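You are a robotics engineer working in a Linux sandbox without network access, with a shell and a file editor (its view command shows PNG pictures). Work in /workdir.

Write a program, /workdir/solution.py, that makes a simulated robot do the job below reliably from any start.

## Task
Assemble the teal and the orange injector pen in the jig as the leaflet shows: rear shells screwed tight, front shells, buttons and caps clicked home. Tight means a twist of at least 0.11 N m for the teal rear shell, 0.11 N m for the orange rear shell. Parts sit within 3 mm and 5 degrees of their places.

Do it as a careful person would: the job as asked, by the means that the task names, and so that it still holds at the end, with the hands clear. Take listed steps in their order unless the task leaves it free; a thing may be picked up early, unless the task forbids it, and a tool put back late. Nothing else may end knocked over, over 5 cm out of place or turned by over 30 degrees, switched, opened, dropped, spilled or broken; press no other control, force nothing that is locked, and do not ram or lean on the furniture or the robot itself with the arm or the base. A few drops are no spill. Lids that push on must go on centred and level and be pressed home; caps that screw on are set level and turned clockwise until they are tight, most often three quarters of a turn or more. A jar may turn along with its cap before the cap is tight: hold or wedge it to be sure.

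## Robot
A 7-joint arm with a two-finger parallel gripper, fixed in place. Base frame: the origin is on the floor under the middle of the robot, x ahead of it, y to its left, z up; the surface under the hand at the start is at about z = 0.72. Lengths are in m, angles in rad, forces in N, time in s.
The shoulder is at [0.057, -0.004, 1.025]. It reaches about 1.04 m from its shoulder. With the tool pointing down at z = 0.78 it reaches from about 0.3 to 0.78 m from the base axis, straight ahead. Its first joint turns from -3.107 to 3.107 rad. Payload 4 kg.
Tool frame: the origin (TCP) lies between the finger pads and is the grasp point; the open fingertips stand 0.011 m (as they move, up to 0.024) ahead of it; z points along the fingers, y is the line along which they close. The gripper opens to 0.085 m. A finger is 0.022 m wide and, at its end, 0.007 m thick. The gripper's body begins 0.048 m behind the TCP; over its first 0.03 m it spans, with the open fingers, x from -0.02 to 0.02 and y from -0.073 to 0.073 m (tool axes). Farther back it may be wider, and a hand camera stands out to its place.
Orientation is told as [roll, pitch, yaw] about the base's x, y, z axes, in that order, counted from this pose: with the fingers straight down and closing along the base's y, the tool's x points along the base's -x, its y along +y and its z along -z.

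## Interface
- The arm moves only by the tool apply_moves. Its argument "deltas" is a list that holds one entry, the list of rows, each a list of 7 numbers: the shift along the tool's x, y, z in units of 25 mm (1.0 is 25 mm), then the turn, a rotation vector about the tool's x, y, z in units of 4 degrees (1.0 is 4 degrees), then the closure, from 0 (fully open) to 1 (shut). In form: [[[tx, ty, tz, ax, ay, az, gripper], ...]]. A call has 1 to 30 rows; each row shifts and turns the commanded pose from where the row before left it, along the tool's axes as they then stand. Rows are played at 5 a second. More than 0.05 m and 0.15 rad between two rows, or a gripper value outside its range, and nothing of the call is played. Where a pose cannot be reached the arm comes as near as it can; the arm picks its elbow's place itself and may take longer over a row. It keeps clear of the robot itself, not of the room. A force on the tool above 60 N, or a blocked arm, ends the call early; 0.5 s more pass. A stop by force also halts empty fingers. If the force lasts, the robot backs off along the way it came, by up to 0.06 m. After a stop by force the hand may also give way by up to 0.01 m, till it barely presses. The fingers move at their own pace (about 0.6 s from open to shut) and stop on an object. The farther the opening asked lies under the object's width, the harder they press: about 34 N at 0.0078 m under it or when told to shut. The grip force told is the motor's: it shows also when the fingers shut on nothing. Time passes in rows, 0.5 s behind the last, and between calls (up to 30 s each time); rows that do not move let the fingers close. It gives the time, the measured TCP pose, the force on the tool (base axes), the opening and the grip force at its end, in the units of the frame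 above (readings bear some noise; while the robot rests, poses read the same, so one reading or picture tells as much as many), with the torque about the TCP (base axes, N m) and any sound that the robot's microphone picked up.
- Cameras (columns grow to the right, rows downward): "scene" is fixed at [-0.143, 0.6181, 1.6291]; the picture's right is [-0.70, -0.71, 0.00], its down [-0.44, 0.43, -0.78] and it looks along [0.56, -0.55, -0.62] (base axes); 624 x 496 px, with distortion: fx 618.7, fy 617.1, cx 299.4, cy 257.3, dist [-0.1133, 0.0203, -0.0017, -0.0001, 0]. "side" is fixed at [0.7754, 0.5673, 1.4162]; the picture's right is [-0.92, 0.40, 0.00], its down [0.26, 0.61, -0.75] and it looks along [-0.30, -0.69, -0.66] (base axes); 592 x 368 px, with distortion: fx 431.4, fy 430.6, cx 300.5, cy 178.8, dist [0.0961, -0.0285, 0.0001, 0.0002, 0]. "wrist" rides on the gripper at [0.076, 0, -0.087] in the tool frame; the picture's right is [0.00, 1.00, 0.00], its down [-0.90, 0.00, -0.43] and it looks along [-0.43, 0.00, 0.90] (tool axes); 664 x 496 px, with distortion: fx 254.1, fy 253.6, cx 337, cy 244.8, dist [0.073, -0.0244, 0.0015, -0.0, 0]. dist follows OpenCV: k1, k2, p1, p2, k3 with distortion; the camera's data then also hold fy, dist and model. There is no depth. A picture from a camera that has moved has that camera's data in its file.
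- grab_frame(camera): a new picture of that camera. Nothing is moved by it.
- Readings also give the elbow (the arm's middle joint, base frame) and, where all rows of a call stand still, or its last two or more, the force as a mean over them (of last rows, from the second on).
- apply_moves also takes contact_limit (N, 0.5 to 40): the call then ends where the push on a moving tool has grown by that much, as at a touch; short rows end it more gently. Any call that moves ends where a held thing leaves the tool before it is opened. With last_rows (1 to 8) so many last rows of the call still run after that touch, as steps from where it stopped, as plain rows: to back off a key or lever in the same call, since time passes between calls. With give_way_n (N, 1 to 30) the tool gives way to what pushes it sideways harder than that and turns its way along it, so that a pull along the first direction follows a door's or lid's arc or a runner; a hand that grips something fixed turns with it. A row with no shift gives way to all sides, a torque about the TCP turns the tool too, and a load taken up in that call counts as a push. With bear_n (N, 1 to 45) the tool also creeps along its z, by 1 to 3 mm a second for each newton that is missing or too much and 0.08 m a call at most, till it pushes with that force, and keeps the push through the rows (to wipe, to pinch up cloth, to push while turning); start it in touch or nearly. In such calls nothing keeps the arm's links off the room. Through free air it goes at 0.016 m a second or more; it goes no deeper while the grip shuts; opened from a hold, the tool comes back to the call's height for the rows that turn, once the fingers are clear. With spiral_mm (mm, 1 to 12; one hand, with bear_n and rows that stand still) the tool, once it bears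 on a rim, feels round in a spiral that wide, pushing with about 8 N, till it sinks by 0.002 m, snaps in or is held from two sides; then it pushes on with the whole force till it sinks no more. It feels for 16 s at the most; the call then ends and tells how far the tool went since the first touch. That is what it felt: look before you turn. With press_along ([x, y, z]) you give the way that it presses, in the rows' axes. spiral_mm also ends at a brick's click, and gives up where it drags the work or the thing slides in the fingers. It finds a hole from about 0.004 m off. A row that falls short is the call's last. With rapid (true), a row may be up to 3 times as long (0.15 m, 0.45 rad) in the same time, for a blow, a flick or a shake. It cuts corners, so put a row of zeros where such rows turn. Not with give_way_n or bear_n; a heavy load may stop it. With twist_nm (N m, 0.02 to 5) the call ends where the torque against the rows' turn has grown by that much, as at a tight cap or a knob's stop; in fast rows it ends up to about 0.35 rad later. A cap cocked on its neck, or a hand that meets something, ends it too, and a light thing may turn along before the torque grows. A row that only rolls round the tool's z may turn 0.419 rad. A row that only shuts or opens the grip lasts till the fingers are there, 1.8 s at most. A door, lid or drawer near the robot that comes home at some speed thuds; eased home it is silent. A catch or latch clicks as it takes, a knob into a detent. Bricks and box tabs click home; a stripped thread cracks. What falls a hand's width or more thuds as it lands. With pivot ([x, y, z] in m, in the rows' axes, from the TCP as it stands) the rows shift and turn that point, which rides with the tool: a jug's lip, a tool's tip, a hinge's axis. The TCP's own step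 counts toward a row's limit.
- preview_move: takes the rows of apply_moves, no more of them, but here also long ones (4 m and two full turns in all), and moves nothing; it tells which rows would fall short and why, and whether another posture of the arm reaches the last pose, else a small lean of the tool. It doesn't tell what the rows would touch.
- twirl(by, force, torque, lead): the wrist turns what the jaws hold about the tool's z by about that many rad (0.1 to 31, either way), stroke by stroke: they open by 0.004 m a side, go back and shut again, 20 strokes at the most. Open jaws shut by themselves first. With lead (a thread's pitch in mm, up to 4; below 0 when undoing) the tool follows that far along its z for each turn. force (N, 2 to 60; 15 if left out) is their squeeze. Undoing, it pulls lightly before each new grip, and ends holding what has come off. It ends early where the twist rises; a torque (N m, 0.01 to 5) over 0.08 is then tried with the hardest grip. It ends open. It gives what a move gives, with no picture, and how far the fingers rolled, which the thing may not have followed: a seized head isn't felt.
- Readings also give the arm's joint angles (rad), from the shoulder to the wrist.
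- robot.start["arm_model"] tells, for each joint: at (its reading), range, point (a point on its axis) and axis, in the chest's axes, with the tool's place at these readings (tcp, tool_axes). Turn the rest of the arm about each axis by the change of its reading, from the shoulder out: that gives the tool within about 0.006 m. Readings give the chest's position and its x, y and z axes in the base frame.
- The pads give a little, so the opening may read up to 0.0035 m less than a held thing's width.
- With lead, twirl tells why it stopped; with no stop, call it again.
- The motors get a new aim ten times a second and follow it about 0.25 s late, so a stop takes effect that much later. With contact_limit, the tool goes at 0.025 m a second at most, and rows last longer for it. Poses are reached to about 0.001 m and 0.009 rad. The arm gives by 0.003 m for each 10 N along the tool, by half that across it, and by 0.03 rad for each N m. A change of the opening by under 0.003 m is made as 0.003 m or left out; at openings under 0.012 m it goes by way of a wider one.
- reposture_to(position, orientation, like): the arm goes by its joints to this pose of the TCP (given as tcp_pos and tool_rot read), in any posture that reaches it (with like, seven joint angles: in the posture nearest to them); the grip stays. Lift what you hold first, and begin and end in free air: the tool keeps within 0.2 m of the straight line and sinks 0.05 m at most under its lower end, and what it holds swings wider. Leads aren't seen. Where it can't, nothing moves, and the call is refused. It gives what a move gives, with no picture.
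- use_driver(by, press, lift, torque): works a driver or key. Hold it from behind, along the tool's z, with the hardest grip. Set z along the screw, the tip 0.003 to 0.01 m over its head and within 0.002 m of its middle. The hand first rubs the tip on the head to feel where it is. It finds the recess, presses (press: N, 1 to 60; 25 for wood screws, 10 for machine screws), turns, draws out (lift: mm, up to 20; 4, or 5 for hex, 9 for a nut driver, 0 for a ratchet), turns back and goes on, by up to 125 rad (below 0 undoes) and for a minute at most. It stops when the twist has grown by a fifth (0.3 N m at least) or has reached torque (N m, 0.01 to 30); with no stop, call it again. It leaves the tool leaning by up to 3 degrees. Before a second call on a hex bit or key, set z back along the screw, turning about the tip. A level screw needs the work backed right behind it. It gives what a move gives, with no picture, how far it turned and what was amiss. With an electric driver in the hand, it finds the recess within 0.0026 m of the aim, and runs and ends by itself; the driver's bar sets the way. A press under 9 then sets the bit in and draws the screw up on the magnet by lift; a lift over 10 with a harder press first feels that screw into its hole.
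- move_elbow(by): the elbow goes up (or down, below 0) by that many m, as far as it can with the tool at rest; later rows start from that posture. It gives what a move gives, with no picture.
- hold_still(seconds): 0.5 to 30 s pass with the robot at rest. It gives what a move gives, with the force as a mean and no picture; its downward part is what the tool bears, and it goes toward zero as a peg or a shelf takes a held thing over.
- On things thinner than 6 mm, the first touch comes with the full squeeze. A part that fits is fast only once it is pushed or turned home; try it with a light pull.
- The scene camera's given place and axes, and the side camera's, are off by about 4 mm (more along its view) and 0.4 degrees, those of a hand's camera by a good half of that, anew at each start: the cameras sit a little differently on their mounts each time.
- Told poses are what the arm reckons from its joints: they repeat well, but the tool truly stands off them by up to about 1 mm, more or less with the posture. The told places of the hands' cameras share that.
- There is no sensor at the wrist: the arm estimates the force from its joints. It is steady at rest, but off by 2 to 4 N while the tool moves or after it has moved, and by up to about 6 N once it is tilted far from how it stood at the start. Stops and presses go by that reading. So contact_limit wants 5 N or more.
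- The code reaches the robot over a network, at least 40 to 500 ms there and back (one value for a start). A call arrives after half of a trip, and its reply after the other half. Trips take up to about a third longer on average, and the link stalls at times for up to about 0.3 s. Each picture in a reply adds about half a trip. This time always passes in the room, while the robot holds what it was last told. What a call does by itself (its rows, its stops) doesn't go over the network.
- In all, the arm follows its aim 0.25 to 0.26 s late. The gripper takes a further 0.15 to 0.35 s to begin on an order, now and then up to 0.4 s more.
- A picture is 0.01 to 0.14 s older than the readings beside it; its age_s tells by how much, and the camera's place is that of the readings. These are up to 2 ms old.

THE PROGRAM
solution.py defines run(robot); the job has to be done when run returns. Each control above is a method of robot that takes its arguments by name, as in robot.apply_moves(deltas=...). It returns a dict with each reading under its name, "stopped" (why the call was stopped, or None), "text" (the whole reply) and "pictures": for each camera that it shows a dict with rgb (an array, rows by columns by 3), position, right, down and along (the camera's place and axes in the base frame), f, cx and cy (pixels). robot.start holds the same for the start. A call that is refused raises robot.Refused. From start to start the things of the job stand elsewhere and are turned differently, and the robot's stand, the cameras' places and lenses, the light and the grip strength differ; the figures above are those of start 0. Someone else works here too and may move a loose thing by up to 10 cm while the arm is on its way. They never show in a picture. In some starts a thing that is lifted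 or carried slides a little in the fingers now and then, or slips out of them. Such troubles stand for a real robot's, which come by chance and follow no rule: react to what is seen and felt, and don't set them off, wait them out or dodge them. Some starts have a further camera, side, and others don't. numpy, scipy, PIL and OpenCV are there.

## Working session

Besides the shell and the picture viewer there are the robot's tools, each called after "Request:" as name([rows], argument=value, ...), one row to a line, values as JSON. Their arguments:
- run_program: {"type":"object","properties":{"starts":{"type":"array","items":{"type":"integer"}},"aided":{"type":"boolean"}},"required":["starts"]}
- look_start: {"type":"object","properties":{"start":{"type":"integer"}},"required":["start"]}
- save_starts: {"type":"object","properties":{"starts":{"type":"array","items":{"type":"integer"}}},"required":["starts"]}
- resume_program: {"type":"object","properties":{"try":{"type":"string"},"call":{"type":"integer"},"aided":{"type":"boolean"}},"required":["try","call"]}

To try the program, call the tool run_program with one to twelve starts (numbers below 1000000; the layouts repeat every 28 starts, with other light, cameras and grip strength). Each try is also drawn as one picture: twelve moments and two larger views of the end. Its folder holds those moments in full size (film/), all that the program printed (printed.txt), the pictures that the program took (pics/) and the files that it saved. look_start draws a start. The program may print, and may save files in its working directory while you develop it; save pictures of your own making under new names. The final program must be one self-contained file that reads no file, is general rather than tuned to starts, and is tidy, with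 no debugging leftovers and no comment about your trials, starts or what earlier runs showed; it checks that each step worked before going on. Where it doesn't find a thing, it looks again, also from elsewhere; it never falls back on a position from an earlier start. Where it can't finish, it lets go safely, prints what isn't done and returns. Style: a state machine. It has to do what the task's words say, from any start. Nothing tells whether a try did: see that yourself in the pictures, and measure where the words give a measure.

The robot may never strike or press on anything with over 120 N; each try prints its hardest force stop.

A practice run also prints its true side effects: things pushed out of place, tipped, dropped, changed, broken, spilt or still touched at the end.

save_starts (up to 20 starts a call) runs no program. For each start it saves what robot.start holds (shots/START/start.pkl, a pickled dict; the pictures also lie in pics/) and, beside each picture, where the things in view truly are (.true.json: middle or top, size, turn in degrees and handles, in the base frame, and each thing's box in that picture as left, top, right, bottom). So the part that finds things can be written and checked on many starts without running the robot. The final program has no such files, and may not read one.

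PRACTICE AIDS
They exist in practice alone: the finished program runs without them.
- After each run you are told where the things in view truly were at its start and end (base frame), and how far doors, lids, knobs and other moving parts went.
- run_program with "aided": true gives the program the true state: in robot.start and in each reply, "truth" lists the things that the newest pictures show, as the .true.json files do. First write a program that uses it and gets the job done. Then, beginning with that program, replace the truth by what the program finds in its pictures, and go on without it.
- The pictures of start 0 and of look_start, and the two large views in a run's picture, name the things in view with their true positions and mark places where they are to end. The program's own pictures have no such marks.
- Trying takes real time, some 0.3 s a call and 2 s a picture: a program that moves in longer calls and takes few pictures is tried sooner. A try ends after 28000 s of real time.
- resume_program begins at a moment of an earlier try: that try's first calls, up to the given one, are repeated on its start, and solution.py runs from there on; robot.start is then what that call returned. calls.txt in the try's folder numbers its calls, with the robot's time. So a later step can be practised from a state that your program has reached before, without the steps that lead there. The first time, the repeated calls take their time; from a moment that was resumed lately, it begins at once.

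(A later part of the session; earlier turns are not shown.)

```bash
cd /workdir && cat src/4_arm.py src/5_plan.py
```

```text
# ---------------------------------------------------------------- the arm

SHOULDER = np.array([0.06, 0.0, 1.025])
UPPER_ARM, FOREARM, HAND = 0.4208, 0.3143, 0.3095
REACH = 0.722                               # from the shoulder to the wrist, with the elbow still a little bent
STROKE = 85 * MM
GIVE = 0.7 * MM                             # how far the arm yields to each newton from below
TOLD_ZERO = np.diag([-1.0, 1.0, -1.0])      # the tool's axes when roll, pitch and yaw read 0
CAMERA_AHEAD = np.diag([1.0, -1.0, -1.0])


class Setback(Exception):
    """A step did not go as it should."""


def pose_of(stances):
    """The tool's poses for stances: (distance, bearing, height, lean outward, lean to the left, heading).

    A stance is told from the robot's axis. At heading 0 the camera is on the far side of the hand."""
    distance, bearing, height, out, left, heading = np.moveaxis(np.array(stances, float), -1, 0)
    axes = (turn(np.multiply.outer(bearing, UP)) @ turn(np.stack([left, -out, 0 * out], -1))
            @ turn(np.multiply.outer(heading, UP)) @ CAMERA_AHEAD)
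    return frame(axes, at_height(distance[..., None] * level(bearing)[..., :2], height))


def stance_of(poses):
    x, y, z = poses[:, :3, 3].T
    bearing = np.arctan2(y, x)
    axes = turn(-bearing[:, None] * UP) @ poses[:, :3, :3] @ CAMERA_AHEAD
    lean = unit(np.cross(UP, axes[:, :, 2])) * np.arccos(axes[:, 2, 2:].clip(-1, 1))
    twist = turn(-lean) @ axes
    return np.c_[np.hypot(x, y), bearing, z, -lean[:, 1], lean[:, 0], np.arctan2(twist[:, 1, 0], twist[:, 0, 0])]


def wrist_of(poses):
    return poses[:, :3, 3] - HAND * poses[:, :3, 2] - SHOULDER


def strain(poses):
    """How awkward each pose is for the arm; infinite where the arm cannot take it."""
    stance, wrist = stance_of(poses), wrist_of(poses)
    lean, heading, span = np.hypot(stance[:, 3], stance[:, 4]), stance[:, 5], np.linalg.norm(wrist, axis=1)
    way = unit(wrist)
    along = ((UPPER_ARM ** 2 - FOREARM ** 2 + span ** 2) / (2 * span)).clip(-UPPER_ARM, UPPER_ARM)[:, None]
    forearm = unit(wrist - along * way - np.sqrt(UPPER_ARM ** 2 - along ** 2) * unit(UP - way * way[:, 2:]))
    bend = np.arccos((forearm * poses[:, :3, 2]).sum(1).clip(-1, 1))
    downward = (np.cross(forearm, poses[:, :3, 2]) * unit(np.cross(UP, way))).sum(1)
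    possible = (span > 0.29) & (span < REACH) & (lean < 1.1) & (bend < 1.9) & (abs(heading) < 2.7)
    cost = 1.5 * lean + 2 * lean ** 2 + 0.15 * heading ** 2 + ramp(span, 0.68, REACH) + 6 * ramp(downward, 0.3, -0.3)
    return np.where(possible, cost, np.inf)


def paced(poses, shift=45 * MM, spin=0.13):
    """Poses along the way through the given ones, a row apart, that start and end gently."""
    turns = Rotation.from_matrix(poses[:, :3, :3])
    steps = np.maximum(np.linalg.norm(np.diff(poses[:, :3, 3], axis=0), axis=1) / shift,
                       (turns[:-1].inv() * turns[1:]).magnitude() / spin)
    marks = np.r_[0, np.cumsum(steps + 1e-9)]
    sizes = np.ones(int(marks[-1] + 2))
    sizes[[0, -1]] = 0.5
    at = (np.cumsum(sizes) / sizes.sum() * marks[-1]).clip(0, marks[-1])
    return list(frame(Slerp(marks, turns)(at).as_matrix(), np.array([np.interp(at, marks, x) for x in poses[:, :3, 3].T]).T))


class Arm:
    """Turns poses into rows, and keeps the newest readings."""

    def __init__(self, robot):
        self.robot = robot
        self.heard = ""
        self.read(robot.start)
        self.aim, self.aim_opening = self.pose, STROKE

    def read(self, reply):
        self.pose = frame(Rotation.from_euler("xyz", reply["tool_rot"]).as_matrix() @ TOLD_ZERO, reply["tcp_pos"])
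        self.opening, self.stopped = reply["width"], reply["stopped"]
        self.force, self.joints = np.array(reply["contact_force"]), reply["joint angles"]
        self.heard += str(reply.get("heard", ""))

    def play(self, poses, **options):
        """Goes through the poses, one in each row; False if a call was stopped."""
        rows, closure = [], float(np.clip(1 - self.aim_opening / STROKE, 0, 1))
        for pose in poses:
            step, self.aim = np.linalg.inv(self.aim) @ pose, pose
            spin = Rotation.from_matrix(step[:3, :3]).as_rotvec(degrees=True)
            rows.append(np.r_[step[:3, 3] / (25 * MM), spin / 4, closure].tolist())
        for first in range(0, len(rows), 30):
            self.read(self.robot.apply_moves(deltas=[rows[first:first + 30]], **options))
            if self.stopped:
                self.aim = self.pose
                return False
        return True

    def go(self, *legs):
        """Moves through free air along legs of poses, and comes to rest at the end of the last."""
        poses = [self.aim]
        for leg in legs:
            leg = np.concatenate([poses[-1][None], np.reshape(leg, (-1, 4, 4))])
            poses += paced(leg) if np.ptp(leg, axis=0).max() > 1e-4 else []
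        if not self.play(poses[1:] + poses[-1:]):
            raise Setback(f"the arm was stopped ({self.stopped})")
        self.settle()

    def settle(self):
        """Draws the reckoned aim toward the measured pose, so that the two cannot drift apart."""
        miss = self.pose[:3, 3] - self.aim[:3, 3]
        spin = Rotation.from_matrix(self.pose[:3, :3] @ self.aim[:3, :3].T).as_rotvec()
        share = 0.3 if np.linalg.norm(miss) < 2 * MM and np.linalg.norm(spin) < 0.015 else 1.0
        self.aim = frame(turn(share * spin) @ self.aim[:3, :3], self.aim[:3, 3] + share * miss)

    def feel(self, pose, limit):
        """Moves straight toward a pose; True if it met a force of the limit on the way."""
        return not self.play(paced(np.array([self.aim, pose])), contact_limit=limit)

    def bear(self, poses, force, **options):
        """Builds up a downward push, keeps it through the poses, and takes it off; False if the call was stopped."""
        through = self.play([self.aim] * 8 + list(poses), bear_n=force, press_along=(-self.aim[2, :3]).tolist(), **options)
        self.play([raised(self.aim, GIVE * max(self.force[2] - 2, 0))] * 2)
        self.aim = self.pose
        return through

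    def rolled(self, angle):
        """Poses, a row apart, that roll the tool about its own axis."""
        steps = np.linspace(0, angle, 2 + int(abs(angle) / 0.41))[1:]
        return list(self.aim @ frame(turn(steps[:, None] * UP), np.zeros(3)))

    def grip(self, opening):
        self.aim_opening = opening
        self.play([self.aim])

    def unfold(self, stance):
        """Goes by the joints to a stance, with the elbow up."""
        pose = pose_of(stance)
        angles = Rotation.from_matrix(pose[:3, :3] @ TOLD_ZERO).as_euler("xyz")
        self.read(self.robot.reposture_to(position=pose[:3, 3].tolist(), orientation=angles.tolist(),
                                          like=[float(stance[1]), 0.4, 0.0, 1.4, 0.0, 1.3, float(stance[5])]))
        self.aim = self.pose

    def look(self, mount):
        return View(self.robot.grab_frame(camera="wrist")["pictures"]["wrist"], self.pose, self.opening, mount)


# ---------------------------------------------------------------- planning

MARGINS = (2, 4, 8, 14)                     # mm of room at the sides of the hand, from the least to plenty
CROWDING = np.array([0, 2.5, 1.0, 0.5])     # what it costs to lack each of them
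CRUISE = PLATE + 88 * MM                    # above any standing part, even one that has been moved
SPINS = frame(turn(np.multiply.outer(np.arange(24) * np.pi / 12, UP)), np.zeros(3))


@lru_cache(None)
def hand_points(closed, opened):
    """Points on the surface of the hand, with the fingers anywhere between two openings."""
    both = np.array([hand_boxes(closed), hand_boxes(opened)])
    points = []
    for low, high in zip(both[:, :, 0].min(0), both[:, :, 1].max(0)):
        gap = 3.5 * MM if high[2] > -12 * MM else 9 * MM
        ticks = [np.linspace(a, b, int((b - a) / gap) + 2) for a, b in zip(low, high)]
        block = np.stack(np.meshgrid(*ticks), -1).reshape(-1, 3)
        points.append(block[((block == low) | (block == high)).any(1)])
    return np.concatenate(points)


@lru_cache(None)
def grasps(kind):
    """The ways to hold a part: the tool's poses in the part's frame, the widths, and the costs upright and lying."""
    shape, found = SHAPES[kind], []
    along = np.arange(0.25 * MM, shape.length, 0.5 * MM)
    radii = shape.radii[np.searchsorted(shape.tops, along)]
    skin = Thing(kind, None, np.zeros(3), UP).skin(3 * MM)
    skin, tip = skin[skin[:, 1] >= 0], fingertip(2 * shape.radius)
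    for tilt, side, depth, height in product(np.radians([0, 10, 20, 30, 40, 50, 60, 90, 130]), (1, -1),
                                             np.array([3.5, 5.5, 8, 11, 15]) * MM, np.linspace(0, shape.length, 28)):
        axis = np.array([side * np.sin(tilt), 0, -np.cos(tilt)])
        normal = np.array([side * np.cos(tilt), 0, np.sin(tilt)])
        base = np.array([np.sign(normal[0]) * 11 * MM, 0, tip]) - depth * normal - height * axis
        x, _, z = (base + along[:, None] * axis).T
        inset = np.minimum.reduce([11 * MM - abs(x), tip - z, z - tip + 37.5 * MM])
        radius = radii[inset > 0].max(initial=0)
        touch = (inset > 0) & (radii > radius - 0.1 * MM)
        if inset[touch].max(initial=0) < 2.2 * MM or (tilt == 0 and side < 0):
            continue
        part = frame(np.c_[np.cross((0, 1, 0), axis), (0, 1, 0), axis], base)
        boxes = hand_boxes(2 * radius) + np.array([(-2.5, 0.2, -2.5), (2.5, 0, 2.5)]) * MM
        boxes, points = boxes[boxes[:, 1, 1] > 0], placed(part, skin)[:, None]
        if ((points > boxes[:, 0]) & (points < boxes[:, 1])).all(-1).any():
            continue
        contact = 0.5 * MM * touch.sum()
        cost = 6 * ramp(inset[touch].max(), 11 * MM, 2 * MM) + 2 * ramp(contact, 20 * MM, 0) + abs(x[touch].mean()) / (8 * MM)
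        lever = abs(along[touch].mean() - shape.length / 2) / contact
        found.append((np.linalg.inv(part), 2 * radius, cost, cost + lever))
    return [np.array(column) for column in zip(*found)]


def aligned(pose, held, goal):
    """The pose, next to the given one, at which a thing that lies in the tool's frame comes to lie on a goal."""
    axes = turn(np.cross(pose[:3, :3] @ held.axis, goal.axis)) @ pose[:3, :3]
    return frame(axes, goal.base - axes @ held.base)


@dataclass
class Spot:
    """Where the hand takes or leaves a part: its pose, its opening, and how far above its place the part is let go."""
    pose: np.ndarray
    opening: float
    drop: float


@dataclass
class Move:
    """How a part gets to a goal; grip is the part as it is to lie in the tool's frame."""
    part: Thing
    goal: Thing
    grip: Thing
    width: float
    pick: Spot
    place: Spot


class Relief:
    """The height of everything on the table, widened by each of the MARGINS."""

    def __init__(self, scene, but=None):
        clutter = np.kron(scene.clutter, np.ones((round(CLUTTER_CELL / MM),) * 2, np.float32))
        corners = np.array([(1, 1), (1, -1), (-1, -1), (-1, 1)])
        patches = [(PLATE, plate.place(corners * plate.half)) for plate in scene.plates]
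        patches += [(hull[:, 2].max() + 0.5 * MM, hull[:, :2]) for thing in scene.things(but) for hull in thing.hulls()]
        layers = [np.zeros_like(clutter)]
        for z, points in sorted(patches, key=lambda patch: patch[0]):
            cv2.fillConvexPoly(layers[0], cv2.convexHull(np.int32((points - AREA[0])[:, ::-1] / MM)), float(z))
        layers[0] = np.maximum(layers[0], clutter)
        for widening in np.diff(np.r_[0, MARGINS]):
            layers.append(cv2.dilate(layers[-1], disc(widening)))
        self.heights = np.stack(layers[1:], -1)
        self.vacant = cv2.distanceTransform(np.uint8((layers[0] < TABLE + MM) & cv2.resize(
            np.uint8(scene.table), clutter.shape[::-1], interpolation=cv2.INTER_NEAREST)), cv2.DIST_L2, 5) * MM

    def rise(self, poses, points, floor=TABLE):
        """How far each pose has to rise till the points that ride with it are clear, for each margin."""
        at = placed(poses, points)
        i, j = np.moveaxis(np.int32((at[..., :2] - AREA[0]) / MM).clip(0, np.array(self.vacant.shape) - 1), -1, 0)
        return (np.maximum(self.heights[i, j], floor) - at[..., 2:]).max(1) + 1.5 * MM

    def overhead(self, poses, points):
        """How far each pose has to rise to pass well over everything."""
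        return (self.rise(poses, points, CRUISE)[:, 2] + 9 * MM).clip(0)

    def route(self, start, end, points):
        """Legs that lead from one pose up, across, and down to the end, or as near to it from above as is clear."""
        a, b = stance_of(np.array([start, end]))
        t = np.linspace(0, 1, 2 + int(max(np.linalg.norm(end[:3, 3] - start[:3, 3]) / 0.01, abs(b - a)[3:].max() / 0.08)))
        for bow in (0, 0.05, 0.1, 0.2):
            stances = a + t[:, None] * (b - a)
            stances[:, 0] -= bow * np.sin(np.pi * t)
            poses = pose_of(stances)
            least = stances[:, 2] + self.overhead(poses, points)
            wrist = wrist_of(poses)
            most = stances[:, 2] - wrist[:, 2] + np.sqrt(((REACH + 3 * MM) ** 2 - (wrist[:, :2] ** 2).sum(1)).clip(0))
            if (least < most).all():
                break
        stances[:, 2] = np.maximum(np.minimum(least.max(), most), least)
        poses = pose_of(stances)
        return poses[0], poses[1:], raised(end, least[-1] - b[2])

    def crowding(self, poses, points, slack):
        """What it costs that each pose lacks room, and how far it has to stay above where it should be."""
        rise = self.rise(poses, points)
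        drop = rise[:, 0].clip(0)
        cost = (rise > drop[:, None]) @ CROWDING + 1.5 * ramp(rise[:, 0], -4 * MM, 0) + (drop > 0) * (4 + drop / (4 * MM))
        return np.where(drop > slack, np.inf, cost), drop

    def best_spot(self, poses, strains, width, load, slack, least):
        """The best of the poses for a hand that holds a load of that width, if one costs under least, and its cost."""
        spot = None
        for room, extra in ((12 * MM, 0.0), (7 * MM, 1.5)):
            points = hand_points(width, width + room)
            bounds = extra + strains + self.crowding(poses, points[points[:, 2] > 21 * MM], slack)[0]
            for i in np.argsort(bounds):
                if bounds[i] >= least:
                    break
                pose = poses[i:i + 1]
                (cost,), (drop,) = self.crowding(pose, points, slack)
                if extra + strains[i] + cost < least:
                    cost += extra + max(strains[i], strain(raised(pose, self.overhead(pose, np.r_[points, load])))[0])
                    if cost < least:
                        least, spot = cost, Spot(raised(pose[0], drop), width + room, drop)
        return spot, least

    def plan(self, part, goal, slack):
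        """The best way to take a part and to bring it to a goal, or None."""
        tools, widths, upright, lying = grasps(part.kind)
        own = upright if min(abs(part.axis[2]), abs(goal.axis[2])) > 0.9 else lying
        poses = np.array([part.pose, goal.pose])[:, None, None] @ SPINS @ tools[:, None]
        lifts = (CRUISE - np.array([part.base[2], goal.base[2]])).clip(0.02)[:, None, None]
        strains = np.maximum(*(strain(p.reshape(-1, 4, 4)) for p in (poses, raised(poses, lifts)))).reshape(poses.shape[:3])
        bounds = own + strains.min(2).sum(0)
        least, move = np.inf, None
        for i in np.argsort(bounds):
            if bounds[i] >= least:
                break
            grip = Thing(part.kind, part.colour, np.zeros(3), UP).moved(np.linalg.inv(tools[i]))
            load = grip.skin(6 * MM)
            pick, taking = self.best_spot(poses[0, i], strains[0, i], widths[i], load, 0, least - own[i] - strains[1, i].min())
            if pick:
                place, leaving = self.best_spot(poses[1, i], strains[1, i], widths[i], load, slack, least - own[i] - taking)
                if place:
                    least, move = own[i] + taking + leaving, Move(part, goal, grip, widths[i], pick, place)
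        return move

    def free_place(self, near):
        """A place on the table with room around it, in easy reach, not far from a point."""
        xy = grid(5 * MM)
        merit = (np.minimum(self.vacant[2::5, 2::5], 0.08) - 0.03 * np.linalg.norm(xy - near[:2], axis=-1)
                 - (abs(np.linalg.norm(xy, axis=-1) - 0.53) - 0.08).clip(0))
        return np.r_[xy[np.unravel_index(merit.argmax(), merit.shape)], TABLE]
```

```bash
cd /workdir && cat src/1_shapes.py src/2_vision.py
```

```text
"""Assembles the teal and the orange injector pen in the jig, in the order of the leaflet.

Everything is found with the hand camera: the parts are solids of revolution that are matched by colour
and then fitted to the edges in the pictures. Grasps and paths are planned over a height map of the
table. The job itself is the state machine in class Job, at the end of the file.
"""
from dataclasses import dataclass
from functools import lru_cache
from itertools import product

import cv2
import numpy as np
from scipy.spatial.transform import Rotation, Slerp

MM = 1e-3
UP = np.array([0.0, 0.0, 1.0])
TABLE = 0.72
PLATE = TABLE + 12 * MM                     # top of the trays and of the jig
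AREA = np.array([[0.2, -0.7], [1.05, 0.7]])  # corners of the region that is searched and mapped
COLOURS = ("teal", "orange")


# ---------------------------------------------------------------- geometry

def unit(v):
    return v / np.maximum(np.linalg.norm(v, axis=-1, keepdims=True), 1e-12)


def turn(rotvec):
    return Rotation.from_rotvec(rotvec).as_matrix()


def across(axis):
    """Two unit vectors at right angles to an axis and to each other."""
    u = unit(np.cross(axis, [1.0, 0, 0] if abs(axis[0]) < 0.8 else [0, 1.0, 0]))
    return u, np.cross(axis, u)


def level(angle):
    return np.stack([np.cos(angle), np.sin(angle), np.zeros_like(angle)], -1)


def ramp(x, zero, one):
    return np.clip((x - zero) / (one - zero), 0, 1)


def disc(radius):
    k = np.arange(-int(radius), int(radius) + 1)
    return (np.hypot(k[:, None], k) <= radius).astype(np.uint8)


def grid(cell):
    """Middles of the cells that cover AREA, as an array of x by y by 2."""
    x, y = (np.arange(lo + cell / 2, hi, cell) for lo, hi in AREA.T)
    return np.stack(np.meshgrid(x, y, indexing="ij"), -1)


def at_height(xy, z):
    return np.concatenate([xy, np.broadcast_to(z, xy.shape[:-1])[..., None]], -1)


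def frame(axes, origin):
    """Poses as 4 by 4 matrices."""
    pose = np.zeros(np.broadcast_shapes(np.shape(axes)[:-2], np.shape(origin)[:-1]) + (4, 4))
    pose[..., :3, :3], pose[..., :3, 3], pose[..., 3, 3] = axes, origin, 1
    return pose


def raised(pose, rise):
    return frame(pose[..., :3, :3], pose[..., :3, 3] + np.multiply.outer(rise, UP))


def placed(pose, points):
    """Where points that ride with a pose, or with each of many, come to lie."""
    return points @ pose[..., :3, :3].swapaxes(-1, -2) + pose[..., None, :3, 3]


def pierce(origins, ways, bands):
    """Where rays enter and leave cylinders (rows of base, axis, length, radius), in units of their ways."""
    base, axis, length, radius = bands[:, :3], bands[:, 3:6], bands[:, 6], bands[:, 7]
    h = origins @ axis.T - (base * axis).sum(1)
    dh = ways @ axis.T
    dh = np.where(abs(dh) < 1e-9, 1e-9, dh)
    a = (ways * ways).sum(1)[:, None] - dh * dh + 1e-12
    b = (origins * ways).sum(1)[:, None] - ways @ base.T - h * dh
    c = (origins * origins).sum(1)[:, None] - 2 * origins @ base.T + (base * base).sum(1) - h * h - radius ** 2
    square = b * b - a * c
    root = np.sqrt(np.maximum(square, 0))
    ends = -h / dh, (length - h) / dh
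    enter = np.maximum((-b - root) / a, np.minimum(*ends))
    leave = np.minimum((-b + root) / a, np.maximum(*ends))
    return np.where((square > 0) & (leave > enter), enter, np.inf), leave


# ---------------------------------------------------------------- the things on the table

class Shape:
    """A solid of revolution: bands of (top, radius, look) from the bottom up, and its rims (height, radius), in mm."""

    def __init__(self, bands, rims, hole=0.0):
        self.tops = np.array([band[0] for band in bands]) * MM
        self.bottoms = np.r_[0, self.tops[:-1]]
        self.radii = np.array([band[1] for band in bands]) * MM
        self.looks = [band[2] for band in bands]
        self.rims = np.array(rims).reshape(-1, 2) * MM
        self.hole = hole * MM
        self.length, self.radius = self.tops[-1], self.radii.max()


SHAPES = {
    "nose cap": Shape([(32, 14.55, "hue")], [(0.4, 14.55), (31.6, 14.55), (31.6, 11.2)]),
    "front shell": Shape(
        [(28, 11.1, "pale"), (34, 14.6, "pale"), (56, 14.6, "hue"), (62, 14.6, "pale"), (70, 11.1, "pale")],
        [(0.4, 11.1), (28, 14.6), (34, 14.6), (56, 14.6), (62, 14.6), (69.3, 11.1), (69.3, 7.55)]),
    "syringe": Shape(
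        [(18, 4.5, "pale"), (40, 7.1, None), (78, 7.35, "hue"), (80, 7.1, None), (82, 10.3, None)],
        [(0.3, 4.5), (40, 7.35), (81, 10.3)]),
    "plunger rod": Shape(
        [(24.5, 5.1, "pale"), (33.5, 8.9, "pale"), (58, 5.1, "pale")],
        [(0.6, 5.1), (24.7, 8.9), (33.3, 8.9), (57.4, 5.1)]),
    "spring": Shape([(34, 7.3, "wire")], [(0.7, 7.3), (33.3, 7.3)]),
    "rear shell": Shape(
        [(22, 14.55, "pale"), (68, 14.55, "hue"), (76, 14.55, "pale"), (84, 7.9, "pale")],
        [(0.3, 14.55), (22, 14.55), (68, 14.55), (76, 14.55), (83.8, 7.9)]),
    "trigger button": Shape([(15, 10.5, "hue"), (16, 9.6, "hue")], [(0.2, 10.5), (15, 10.5)]),
    "safety cap": Shape([(3, 14.7, "pale"), (21, 14.7, "hue"), (22, 12.8, "hue")], [(0.2, 14.7), (22, 12.8)]),
    "nest": Shape([(16, 19.85, "hue")], [(0, 19.85), (15.7, 19.85), (15.7, 15)], hole=15),
    "tall tube": Shape([(36, 11.5, None)], []),
    "short tube": Shape([(16, 9.5, None)], []),
    "peg": Shape([(12, 5, None)], []),
    "stud": Shape([(5, 7, None)], []),
    "low ring": Shape([(4, 17, None)], [], hole=15),
    "socket": Shape([(16, 18, None)], [], hole=15),
}
PARTS = list(SHAPES)[:8]                    # in the order of the leaflet
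COLOURLESS = ("plunger rod", "spring")


@dataclass(eq=False)
class Thing:
    """A part, a nest or a post of a tray. Its axis runs from its base (the end that belongs below) to its top."""
    kind: str
    colour: str
    base: np.ndarray
    axis: np.ndarray

    def __str__(self):
        return f"{self.colour} {self.kind}" if self.colour else self.kind

    @property
    def shape(self):
        return SHAPES[self.kind]

    @property
    def centre(self):
        return self.base + self.axis * self.shape.length / 2

    @property
    def top(self):
        return max(hull[:, 2].max() for hull in self.hulls())

    @property
    def bands(self):
        s = self.shape
        return np.c_[self.base + s.bottoms[:, None] * self.axis, np.tile(self.axis, (len(s.tops), 1)),
                     s.tops - s.bottoms, s.radii]

    @property
    def pose(self):
        """A frame at the base with z along the axis, and y level."""
        y = unit(np.cross(self.axis, self.base if abs(self.axis[2]) > 0.9 else UP))
        return frame(np.c_[np.cross(y, self.axis), y, self.axis], self.base)

    def moved(self, pose):
        return Thing(self.kind, self.colour, placed(pose, self.base[None])[0], pose[:3, :3] @ self.axis)

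    def hulls(self, margin=0.0):
        """For each band, points on its lower and on its upper rim."""
        u, v = across(self.axis)
        t = np.linspace(0, 2 * np.pi, 16, endpoint=False)[:, None]
        for band in self.bands:
            ring = band[:3] + (band[7] + margin) * (np.cos(t) * u + np.sin(t) * v)
            yield np.concatenate([ring, ring + band[6] * self.axis])

    def shift(self, twist):
        """Moves the thing by a shift and a turn about its centre."""
        centre = self.centre + twist[:3]
        self.axis = turn(twist[3:]) @ self.axis
        self.base = centre - self.axis * self.shape.length / 2

    def skin(self, gap, margin=0.0):
        """Points on circles about the axis, along the whole length."""
        s, (u, v) = self.shape, across(self.axis)
        points = []
        for bottom, top, radius in zip(s.bottoms, s.tops, s.radii + margin):
            h = np.linspace(bottom, top, int((top - bottom) / gap) + 2)[:, None, None]
            t = np.linspace(0, 2 * np.pi, max(8, int(2 * np.pi * radius / gap)), endpoint=False)[:, None]
            points.append((self.base + h * self.axis + radius * (np.cos(t) * u + np.sin(t) * v)).reshape(-1, 3))
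        return np.concatenate(points)

    def outline(self, eye, gap=1.5 * MM):
        """Points on the rims and on the contour as seen from a place, with their tangents."""
        s, (u, v) = self.shape, across(self.axis)
        points, tangents = [], []
        for h, radius in s.rims:
            t = np.linspace(0, 2 * np.pi, int(2 * np.pi * radius / gap), endpoint=False)[:, None]
            points.append(self.base + h * self.axis + radius * (np.cos(t) * u + np.sin(t) * v))
            tangents.append(np.cos(t) * v - np.sin(t) * u)
        out = eye - self.base
        out -= (out @ self.axis) * self.axis
        side = np.cross(self.axis, unit(out))
        for bottom, top, radius in zip(s.bottoms, s.tops, s.radii):
            cos = radius / max(np.linalg.norm(out), 1e-9)
            h = np.arange(bottom + gap / 2, top, gap)[:, None]
            for sign in (1, -1) if cos < 0.75 else ():
                points.append(self.base + h * self.axis + radius * (cos * unit(out) + sign * np.sqrt(1 - cos ** 2) * side))
                tangents.append(np.tile(self.axis, (len(h), 1)))
        return np.concatenate(points), np.concatenate(tangents)


@dataclass(eq=False)
class Plate:
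    """A tray or the jig: a rectangle that stands 12 mm above the table."""
    middle: np.ndarray
    heading: float
    half: np.ndarray

    def local(self, xy):
        return (xy - self.middle) @ turn(UP * self.heading)[:2, :2]

    def place(self, local):
        return local @ turn(UP * self.heading)[:2, :2].T + self.middle

    def outside(self, xy):
        """How far points lie outside the rim; below 0 on the plate."""
        return (abs(self.local(xy)) - self.half).max(-1)


# ---------------------------------------------------------------- the hand

def fingertip(opening):
    """How far the fingertips stand ahead of the TCP."""
    return np.sqrt(57.5 ** 2 - (opening / MM / 2 - 5.7) ** 2) * MM - 33 * MM


def hand_boxes(opening):
    """The hand as boxes (lowest corner, highest corner) in the tool frame; the last four lie behind the camera."""
    y, tip = opening / MM / 2, fingertip(opening) / MM
    finger = np.array([[(-11, y, tip - 37.5), (11, y + 8, tip)],
                       [(-11, y + 8, tip - 37.5), (11, y + 12.5, tip - 7)],
                       [(-14, y + 8, tip - 45), (14, y + 17, tip - 32)],
                       [(-20, y + 1, tip - 60), (20, y + 32, tip - 39)],
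                       [(-20, y, -95), (20, max(y + 32, 65), tip - 57)]])
    other = finger * (1, -1, 1)
    body = np.array([[(-20, -30, -95), (20, 30, -50)],
                     [(-58, -40, -120), (40, 40, -84)],
                     [(40, -16, -120), (98, 16, -81)],
                     [(-42, -48, -165), (80, 48, -135)],
                     [(-46, -50, -330), (46, 50, -120)]])
    return np.sort(np.concatenate([finger, other, body]), 1) * MM


# ---------------------------------------------------------------- pictures

def packed(share):
    """A map of shares from 0 to 1 as bytes."""
    return np.uint8(share * 255.9)


def sample(image, pixels):
    """A byte map's values, from 0 to 1, at pixels (column, row) of any array shape; 0 outside the picture."""
    flat = pixels.reshape(-1, 2).astype(np.float32)
    padded = np.concatenate([flat, np.zeros((1024 - len(flat) % 1024, 2), np.float32)]).reshape(-1, 1024, 2)
    values = cv2.remap(image, padded, None, cv2.INTER_LINEAR).reshape(-1, *image.shape[2:])
    return values[:len(flat)].reshape(pixels.shape[:-1] + image.shape[2:]) / np.float32(255)


@lru_cache(4)
def pixel_rays(size, lens):
    """The way that each pixel looks, in the camera's axes."""
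    pixels = np.stack(np.meshgrid(np.arange(size[1]), np.arange(size[0])), -1).reshape(-1, 1, 2).astype(float)
    matrix = np.array([[lens[0], 0, lens[2]], [0, lens[1], lens[3]], [0, 0, 1]])
    flat = cv2.undistortPoints(pixels, matrix, np.array(lens[4:])).reshape(*size, 2)
    return at_height(flat, 1.0).astype(np.float32)


class View:
    """A picture of the hand camera, with maps of what each pixel looks like."""

    def __init__(self, picture, pose, opening, mount):
        self.told_eye = np.array(picture["position"], float)
        self.told_axes = np.array([picture["right"], picture["down"], picture["along"]], float)
        self.lens = (picture["f"], picture.get("fy", picture["f"]), picture["cx"], picture["cy"],
                     *picture.get("dist", [0.0] * 5))
        self.remount(mount)
        self.image = cv2.GaussianBlur(np.asarray(picture["rgb"], np.uint8), (0, 0), 0.6)
        self.rays = pixel_rays(self.image.shape[:2], self.lens)
        self.clear = self.beside_hand(pose[:3, 3], pose[:3, :3], opening)
        self.classify()

    def remount(self, mount):
        """Corrects the told place of the camera by a shift and a turn in its own axes."""
        self.eye = self.told_eye + mount[:3] @ self.told_axes
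        self.axes = turn(-mount[3:]) @ self.told_axes

    def project(self, points):
        fx, fy, cx, cy, k1, k2, p1, p2, k3 = self.lens
        seen = (points - self.eye) @ self.axes.T
        depth = np.maximum(seen[..., 2], 1e-3)
        x, y = np.clip(seen[..., 0] / depth, -1.6, 1.6), np.clip(seen[..., 1] / depth, -1.25, 1.25)
        r2 = x * x + y * y
        q = np.minimum(r2, 2.7)
        k = 1 + q * (k1 + q * (k2 + q * k3))
        return np.stack([(x * k + 2 * p1 * x * y + p2 * (r2 + 2 * x * x)) * fx + cx,
                         (y * k + 2 * p2 * x * y + p1 * (r2 + 2 * y * y)) * fy + cy], -1)

    def beside_hand(self, tcp, tool, opening):
        """A map of the pixels that the hand does not hide."""
        ways = self.rays[::2, ::2] @ (self.axes @ tool).astype(np.float32) + np.float32(1e-7)
        eye = (self.eye - tcp) @ tool
        hidden = np.zeros(ways.shape[:2], bool)
        for box in hand_boxes(opening)[:-4]:
            a, b = ((corner - eye).astype(np.float32) / ways for corner in box)
            hidden |= np.maximum(np.minimum(a, b).max(-1), 0) < np.maximum(a, b).min(-1)
        clear = cv2.resize(packed(~hidden), self.image.shape[1::-1], interpolation=cv2.INTER_NEAREST)
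        return cv2.erode(clear, disc(2.5), borderValue=0)

    def classify(self):
        """Tells colours by how they differ from the green of the table, which takes out light and colour cast."""
        image = self.image + np.float32(3)
        red, green, blue = np.moveaxis(image, -1, 0)
        greenish = (abs(red / green - 0.75) < 0.13) & (abs(blue / green - 0.86) < 0.13) & (green > 70) & (self.clear > 0)
        self.table = np.median(image[greenish], 0) if greenish.sum() > 500 else np.float32([130, 165, 145])
        red, light, blue = np.moveaxis(image / self.table, -1, 0)
        warmth, blueness = np.log(red / light), np.log(blue / light)
        grey = ramp(warmth, 0.05, 0.13) * ramp(warmth - blueness, 0.6, 0.3)
        self.looks = {
            "teal": packed(ramp(light - red, 0.08, 0.24)),
            "orange": packed(ramp(red - blue, 0.35, 0.7)),
            "table": packed(ramp(np.hypot(warmth, blueness), 0.11, 0.06) * ramp(light, 0.35, 0.5)),
            "grey": packed(grey),
            "dark": packed(grey * ramp(light, 0.7, 0.55)),
        }

    def ground(self, z):
        """Where each pixel's ray meets a level plane."""
        ways = self.rays @ self.axes.astype(np.float32)
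        return self.eye[:2] + ways[..., :2] * ((z - self.eye[2]) / np.minimum(ways[..., 2], -1e-3))[..., None]

    def know_plates(self, plates):
        """Tells grey and white things from the trays and the jig behind them."""
        ground, grey = self.ground(PLATE), self.looks["grey"] / np.float32(255)
        light = (self.image[..., 1] + np.float32(3)) / self.table[1]
        pale, self.bare = grey * ramp(light, 0.3, 0.45), self.looks["table"]
        for plate in plates:
            outside = plate.outside(ground)
            on = (outside < 0) & (self.clear > 0) & (grey > 0.5)
            if on.sum() > 50:
                shade = np.median(light[on])
                unlike = ramp(light / shade, *((0.92, 0.78) if shade > 0.7 else (1.25, 1.6)))
                pale = np.where(outside < 1.5 * MM, grey * unlike, pale)
                self.bare = np.where(on, packed(1 - unlike), self.bare)
        self.looks["pale"] = packed(pale)
        self.looks["wire"] = packed(ramp(cv2.GaussianBlur(pale, (0, 0), 1.0), 0.1, 0.6))

    def without(self, things, margin=0.7 * MM):
        """A map of the pixels that neither the hand nor one of the things takes up."""
        free = self.clear.copy()
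        for thing in things:
            if (thing.centre - self.eye) @ self.axes[2] < 0.03:
                continue
            for pixels in map(self.project, thing.hulls(margin)):
                if thing.shape.hole:
                    for loop in (pixels[:16], (pixels[:16] + pixels[16:]) / 2, pixels[16:]):
                        cv2.polylines(free, [np.int32(loop.round())], True, 0, 4)
                else:
                    cv2.fillConvexPoly(free, cv2.convexHull(np.int32(pixels.round())), 0)
        return free


def mosaic(views, values, xy, z):
    """The mean over the views of one map each, at places on a level plane."""
    total = weight = 0
    for view, value in zip(views, values):
        pixels = view.project(at_height(xy, z))
        near = sample(view.clear, pixels) / ((xy - view.eye[:2]) ** 2).sum(-1).clip(0.03) ** 2
        total, weight = total + near * sample(value, pixels), weight + near
    return np.float32(total / (weight + 1))


# ---------------------------------------------------------------- matching by colour

SLANTS = 36     # directions of view, from along a thing's axis to against it, that have a stencil each


@lru_cache(None)
def stencils(kind, count=48):
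    """For each slant, points that cover the thing's picture and as many around it, with the look they stand for.

    The points are given as (toward the camera, sideways, along the axis) from the thing's centre."""
    shape = SHAPES[kind]
    bands = Thing(kind, None, -UP * shape.length / 2, UP).bands
    is_hue = np.array([look == "hue" for look in shape.looks])
    known = np.array([look is not None for look in shape.looks])
    points, hues, weights = [], [], []
    for slant in np.linspace(0, np.pi, SLANTS + 1):
        eye = 0.25 * np.array([np.sin(slant), 0, np.cos(slant)])
        u, v = np.meshgrid(np.arange(-56, 57) * MM, np.arange(-26, 27) * MM)
        ways = (u[..., None] * np.cross(unit(eye), (0, 1, 0)) + v[..., None] * (0, 1, 0) - eye).reshape(-1, 3)
        enter, _ = pierce(np.tile(eye, (len(ways), 1)), ways, bands)
        band, depth = enter.argmin(1), enter.min(1)
        hit = np.isfinite(depth)
        gap, label = cv2.distanceTransformWithLabels(np.uint8(~hit).reshape(u.shape), cv2.DIST_L2, 5,
                                                     labelType=cv2.DIST_LABEL_PIXEL)
        nearest = np.flatnonzero(hit)[label.ravel() - 1]
        spots = eye + ways * depth[nearest, None]
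        solid = np.hypot(spots[:, 0], spots[:, 1]) >= shape.hole
        inside = np.flatnonzero(hit & known[band] & solid)
        around = np.flatnonzero((gap.ravel() > 2) & (gap.ravel() < 5) & known[band[nearest]])
        share = len(inside) / max((hit & solid).sum(), 1)
        inside, around = (x if len(x) else np.zeros(1, int) for x in (inside, around))
        order = np.random.default_rng(0).permutation
        chosen = np.r_[np.resize(order(inside), count), np.resize(order(around), count)]
        points.append(spots[chosen])
        hues.append(is_hue[band[nearest[chosen]]])
        weights.append(min(1.0, 2 * share))
    return np.float32(points), np.array(hues), np.array(weights)


def likeness(kind, colour, centres, axes, views, frees):
    """How well a thing at each of many poses explains the pictures (1 at best), and how many views' worth saw it."""
    points, hues, weights = stencils(kind)
    half = points.shape[1] // 2
    plain = "wire" if "wire" in SHAPES[kind].looks else "pale"
    sums, seen = np.zeros((len(centres), 2)), np.zeros((len(centres), 2))
    for view, free in zip(views, frees):
        pixels = view.project(centres)
        index = np.flatnonzero((abs(pixels / view.clear.shape[::-1] - 0.5) < 0.5).all(1))
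        if not len(index):
            continue
        axis, to_eye = axes[index], view.eye - centres[index]
        cos = (unit(to_eye) * axis).sum(1)
        out = unit(unit(to_eye) - cos[:, None] * axis)
        slant = np.round(np.arccos(cos.clip(-1, 1)) / np.pi * SLANTS).astype(int)
        frame = np.float32(np.stack([out, np.cross(axis, out), axis], 1))
        pixels = view.project(points[slant] @ frame + centres[index, None])
        maps = sample(cv2.merge([view.looks[plain], view.looks[colour or plain], free]), pixels)
        weight = maps[..., 2] * (weights[slant] * ramp(np.linalg.norm(to_eye, axis=1), 0.6, 0.35))[:, None]
        value = np.where(hues[slant], maps[..., 1], maps[..., 0])
        sums[index] += (weight * value).reshape(-1, 2, half).mean(2)
        seen[index] += weight.reshape(-1, 2, half).mean(2)
    return sums[:, 0] / (seen[:, 0] + 0.1) - sums[:, 1] / (seen[:, 1] + 0.02), seen[:, 0]


# ---------------------------------------------------------------- fitting to edges

def edge_points(view, thing, others):
    """The points of a thing's outline that a view can show, with their tangents."""
    points, tangents = thing.outline(view.eye)
    keep = sample(view.clear, view.project(points)) > 0.99
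    points, tangents = points[keep], tangents[keep]
    if len(points):
        bands = np.concatenate([t.bands for t in [thing, *others] if t is thing or not t.shape.hole])
        bands[:, :3] += 0.15 * MM * bands[:, 3:6]
        bands[:, 6:] -= (0.3 * MM, 0.2 * MM)
        enter, leave = pierce(points, view.eye - points, bands)
        keep = ~((enter < 1) & (leave > 0)).any(1)
        points, tangents = points[keep], tangents[keep]
    return points, tangents


def edges_near(view, points, tangents, reach):
    """For outline points: how their pixels move with them across the outline, and the offsets and strengths of edges."""
    pixels = view.project(points)
    slopes = np.stack([view.project(points + 1e-5 * way) - pixels for way in np.eye(3)], -1) / 1e-5
    along = np.einsum("nij,nj->ni", slopes, tangents)
    normal = unit(along[:, ::-1] * (-1, 1))
    steps = np.arange(-reach - 1.5, reach + 1.51, 0.5)
    profile = sample(view.image, pixels[:, None] + steps[:, None] * normal[:, None])
    change = np.linalg.norm(profile[:, 4:] - profile[:, :-4], axis=2)
    a, b, c = change[:, :-2], change[:, 1:-1], change[:, 2:]
    offsets = steps[3:-3] + 0.25 * (a - c) / np.minimum(a - 2 * b + c, -1e-8)
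    peak = (b > a) & (b >= c)
    size = np.minimum(np.linalg.norm(along, axis=1) * MM, 1.5)
    return np.einsum("nij,ni->nj", slopes, normal), offsets * peak, peak * b * b / (b * b + 0.08 ** 2), size


def fit(loose, views, others=(), mount=None, blurs=(3, 2, 1.3, 0.9, 0.6, 0.5)):
    """Moves things till their outlines lie on the edges in the pictures, and gives the share that does, for each.

    loose holds (things, moves): the rows of moves are the twists that these things may make together, each as
    long as is likely. A mount that is passed in is corrected along with them."""
    ends = np.cumsum([0 if mount is None else 6] + [len(moves) for _, moves in loose])
    spread = np.array([3 * MM] * 3 + [0.005] * 3)
    state = np.zeros(ends[-1])
    if mount is not None:
        state[:6] = mount / spread
    members = [(i, thing, moves) for i, (things, moves) in enumerate(loose) for thing in things]
    everything = [thing for _, thing, _ in members] + list(others)
    for blur in blurs:
        rows, found, owners = [], [], []
        for view in views:
            for i, thing, moves in members:
                near = [t for t in everything if t is not thing and np.linalg.norm(t.centre - thing.centre) < 0.15]
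                points, tangents = edge_points(view, thing, near)
                if not len(points):
                    continue
                pull, *edges = edges_near(view, points, tangents, np.ceil(2.5 * blur))
                row = np.zeros((len(points), len(state)))
                row[:, ends[i]:ends[i + 1]] = np.c_[pull, np.cross(points - thing.centre, pull)] @ moves.T
                if mount is not None:
                    row[:, :6] = -np.c_[pull @ view.axes.T, np.cross(points - view.eye, pull) @ view.axes.T] * spread
                rows.append(row)
                found.append(edges)
                owners.append(np.full(len(points), i))
        if not rows:
            return np.zeros(len(loose))
        rows, owners = np.concatenate(rows), np.concatenate(owners)
        offsets, strengths, sizes = (np.concatenate(column) for column in zip(*found))
        step = np.zeros(len(state))
        for _ in range(8):
            votes = strengths * np.exp(-0.5 * ((offsets - (rows @ step)[:, None]) / blur) ** 2)
            support = votes.sum(1)
            aim = (votes * offsets).sum(1) / (support + 1e-9)
            weighted = rows.T * (sizes * support / (support + 0.3) / (4 * blur ** 2 + 1))
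            step = np.linalg.solve(weighted @ rows + np.eye(len(state)), weighted @ aim - state)
        state += step
        for i, thing, moves in members:
            thing.shift(step[ends[i]:ends[i + 1]] @ moves)
        if mount is not None:
            mount[:] = state[:6] * spread
            for view in views:
                view.remount(mount)
    return np.bincount(owners, sizes * support.clip(0, 1), len(loose)) / (np.bincount(owners, sizes, len(loose)) + 3)


def twists(shifts=(), turns=()):
    """Moves for fit, from shifts and turns."""
    return np.array([np.r_[s, 0, 0, 0] for s in shifts] + [np.r_[0, 0, 0, t] for t in turns]).reshape(-1, 6)


SLIDING = twists(4 * MM * np.eye(3)[:2])
```

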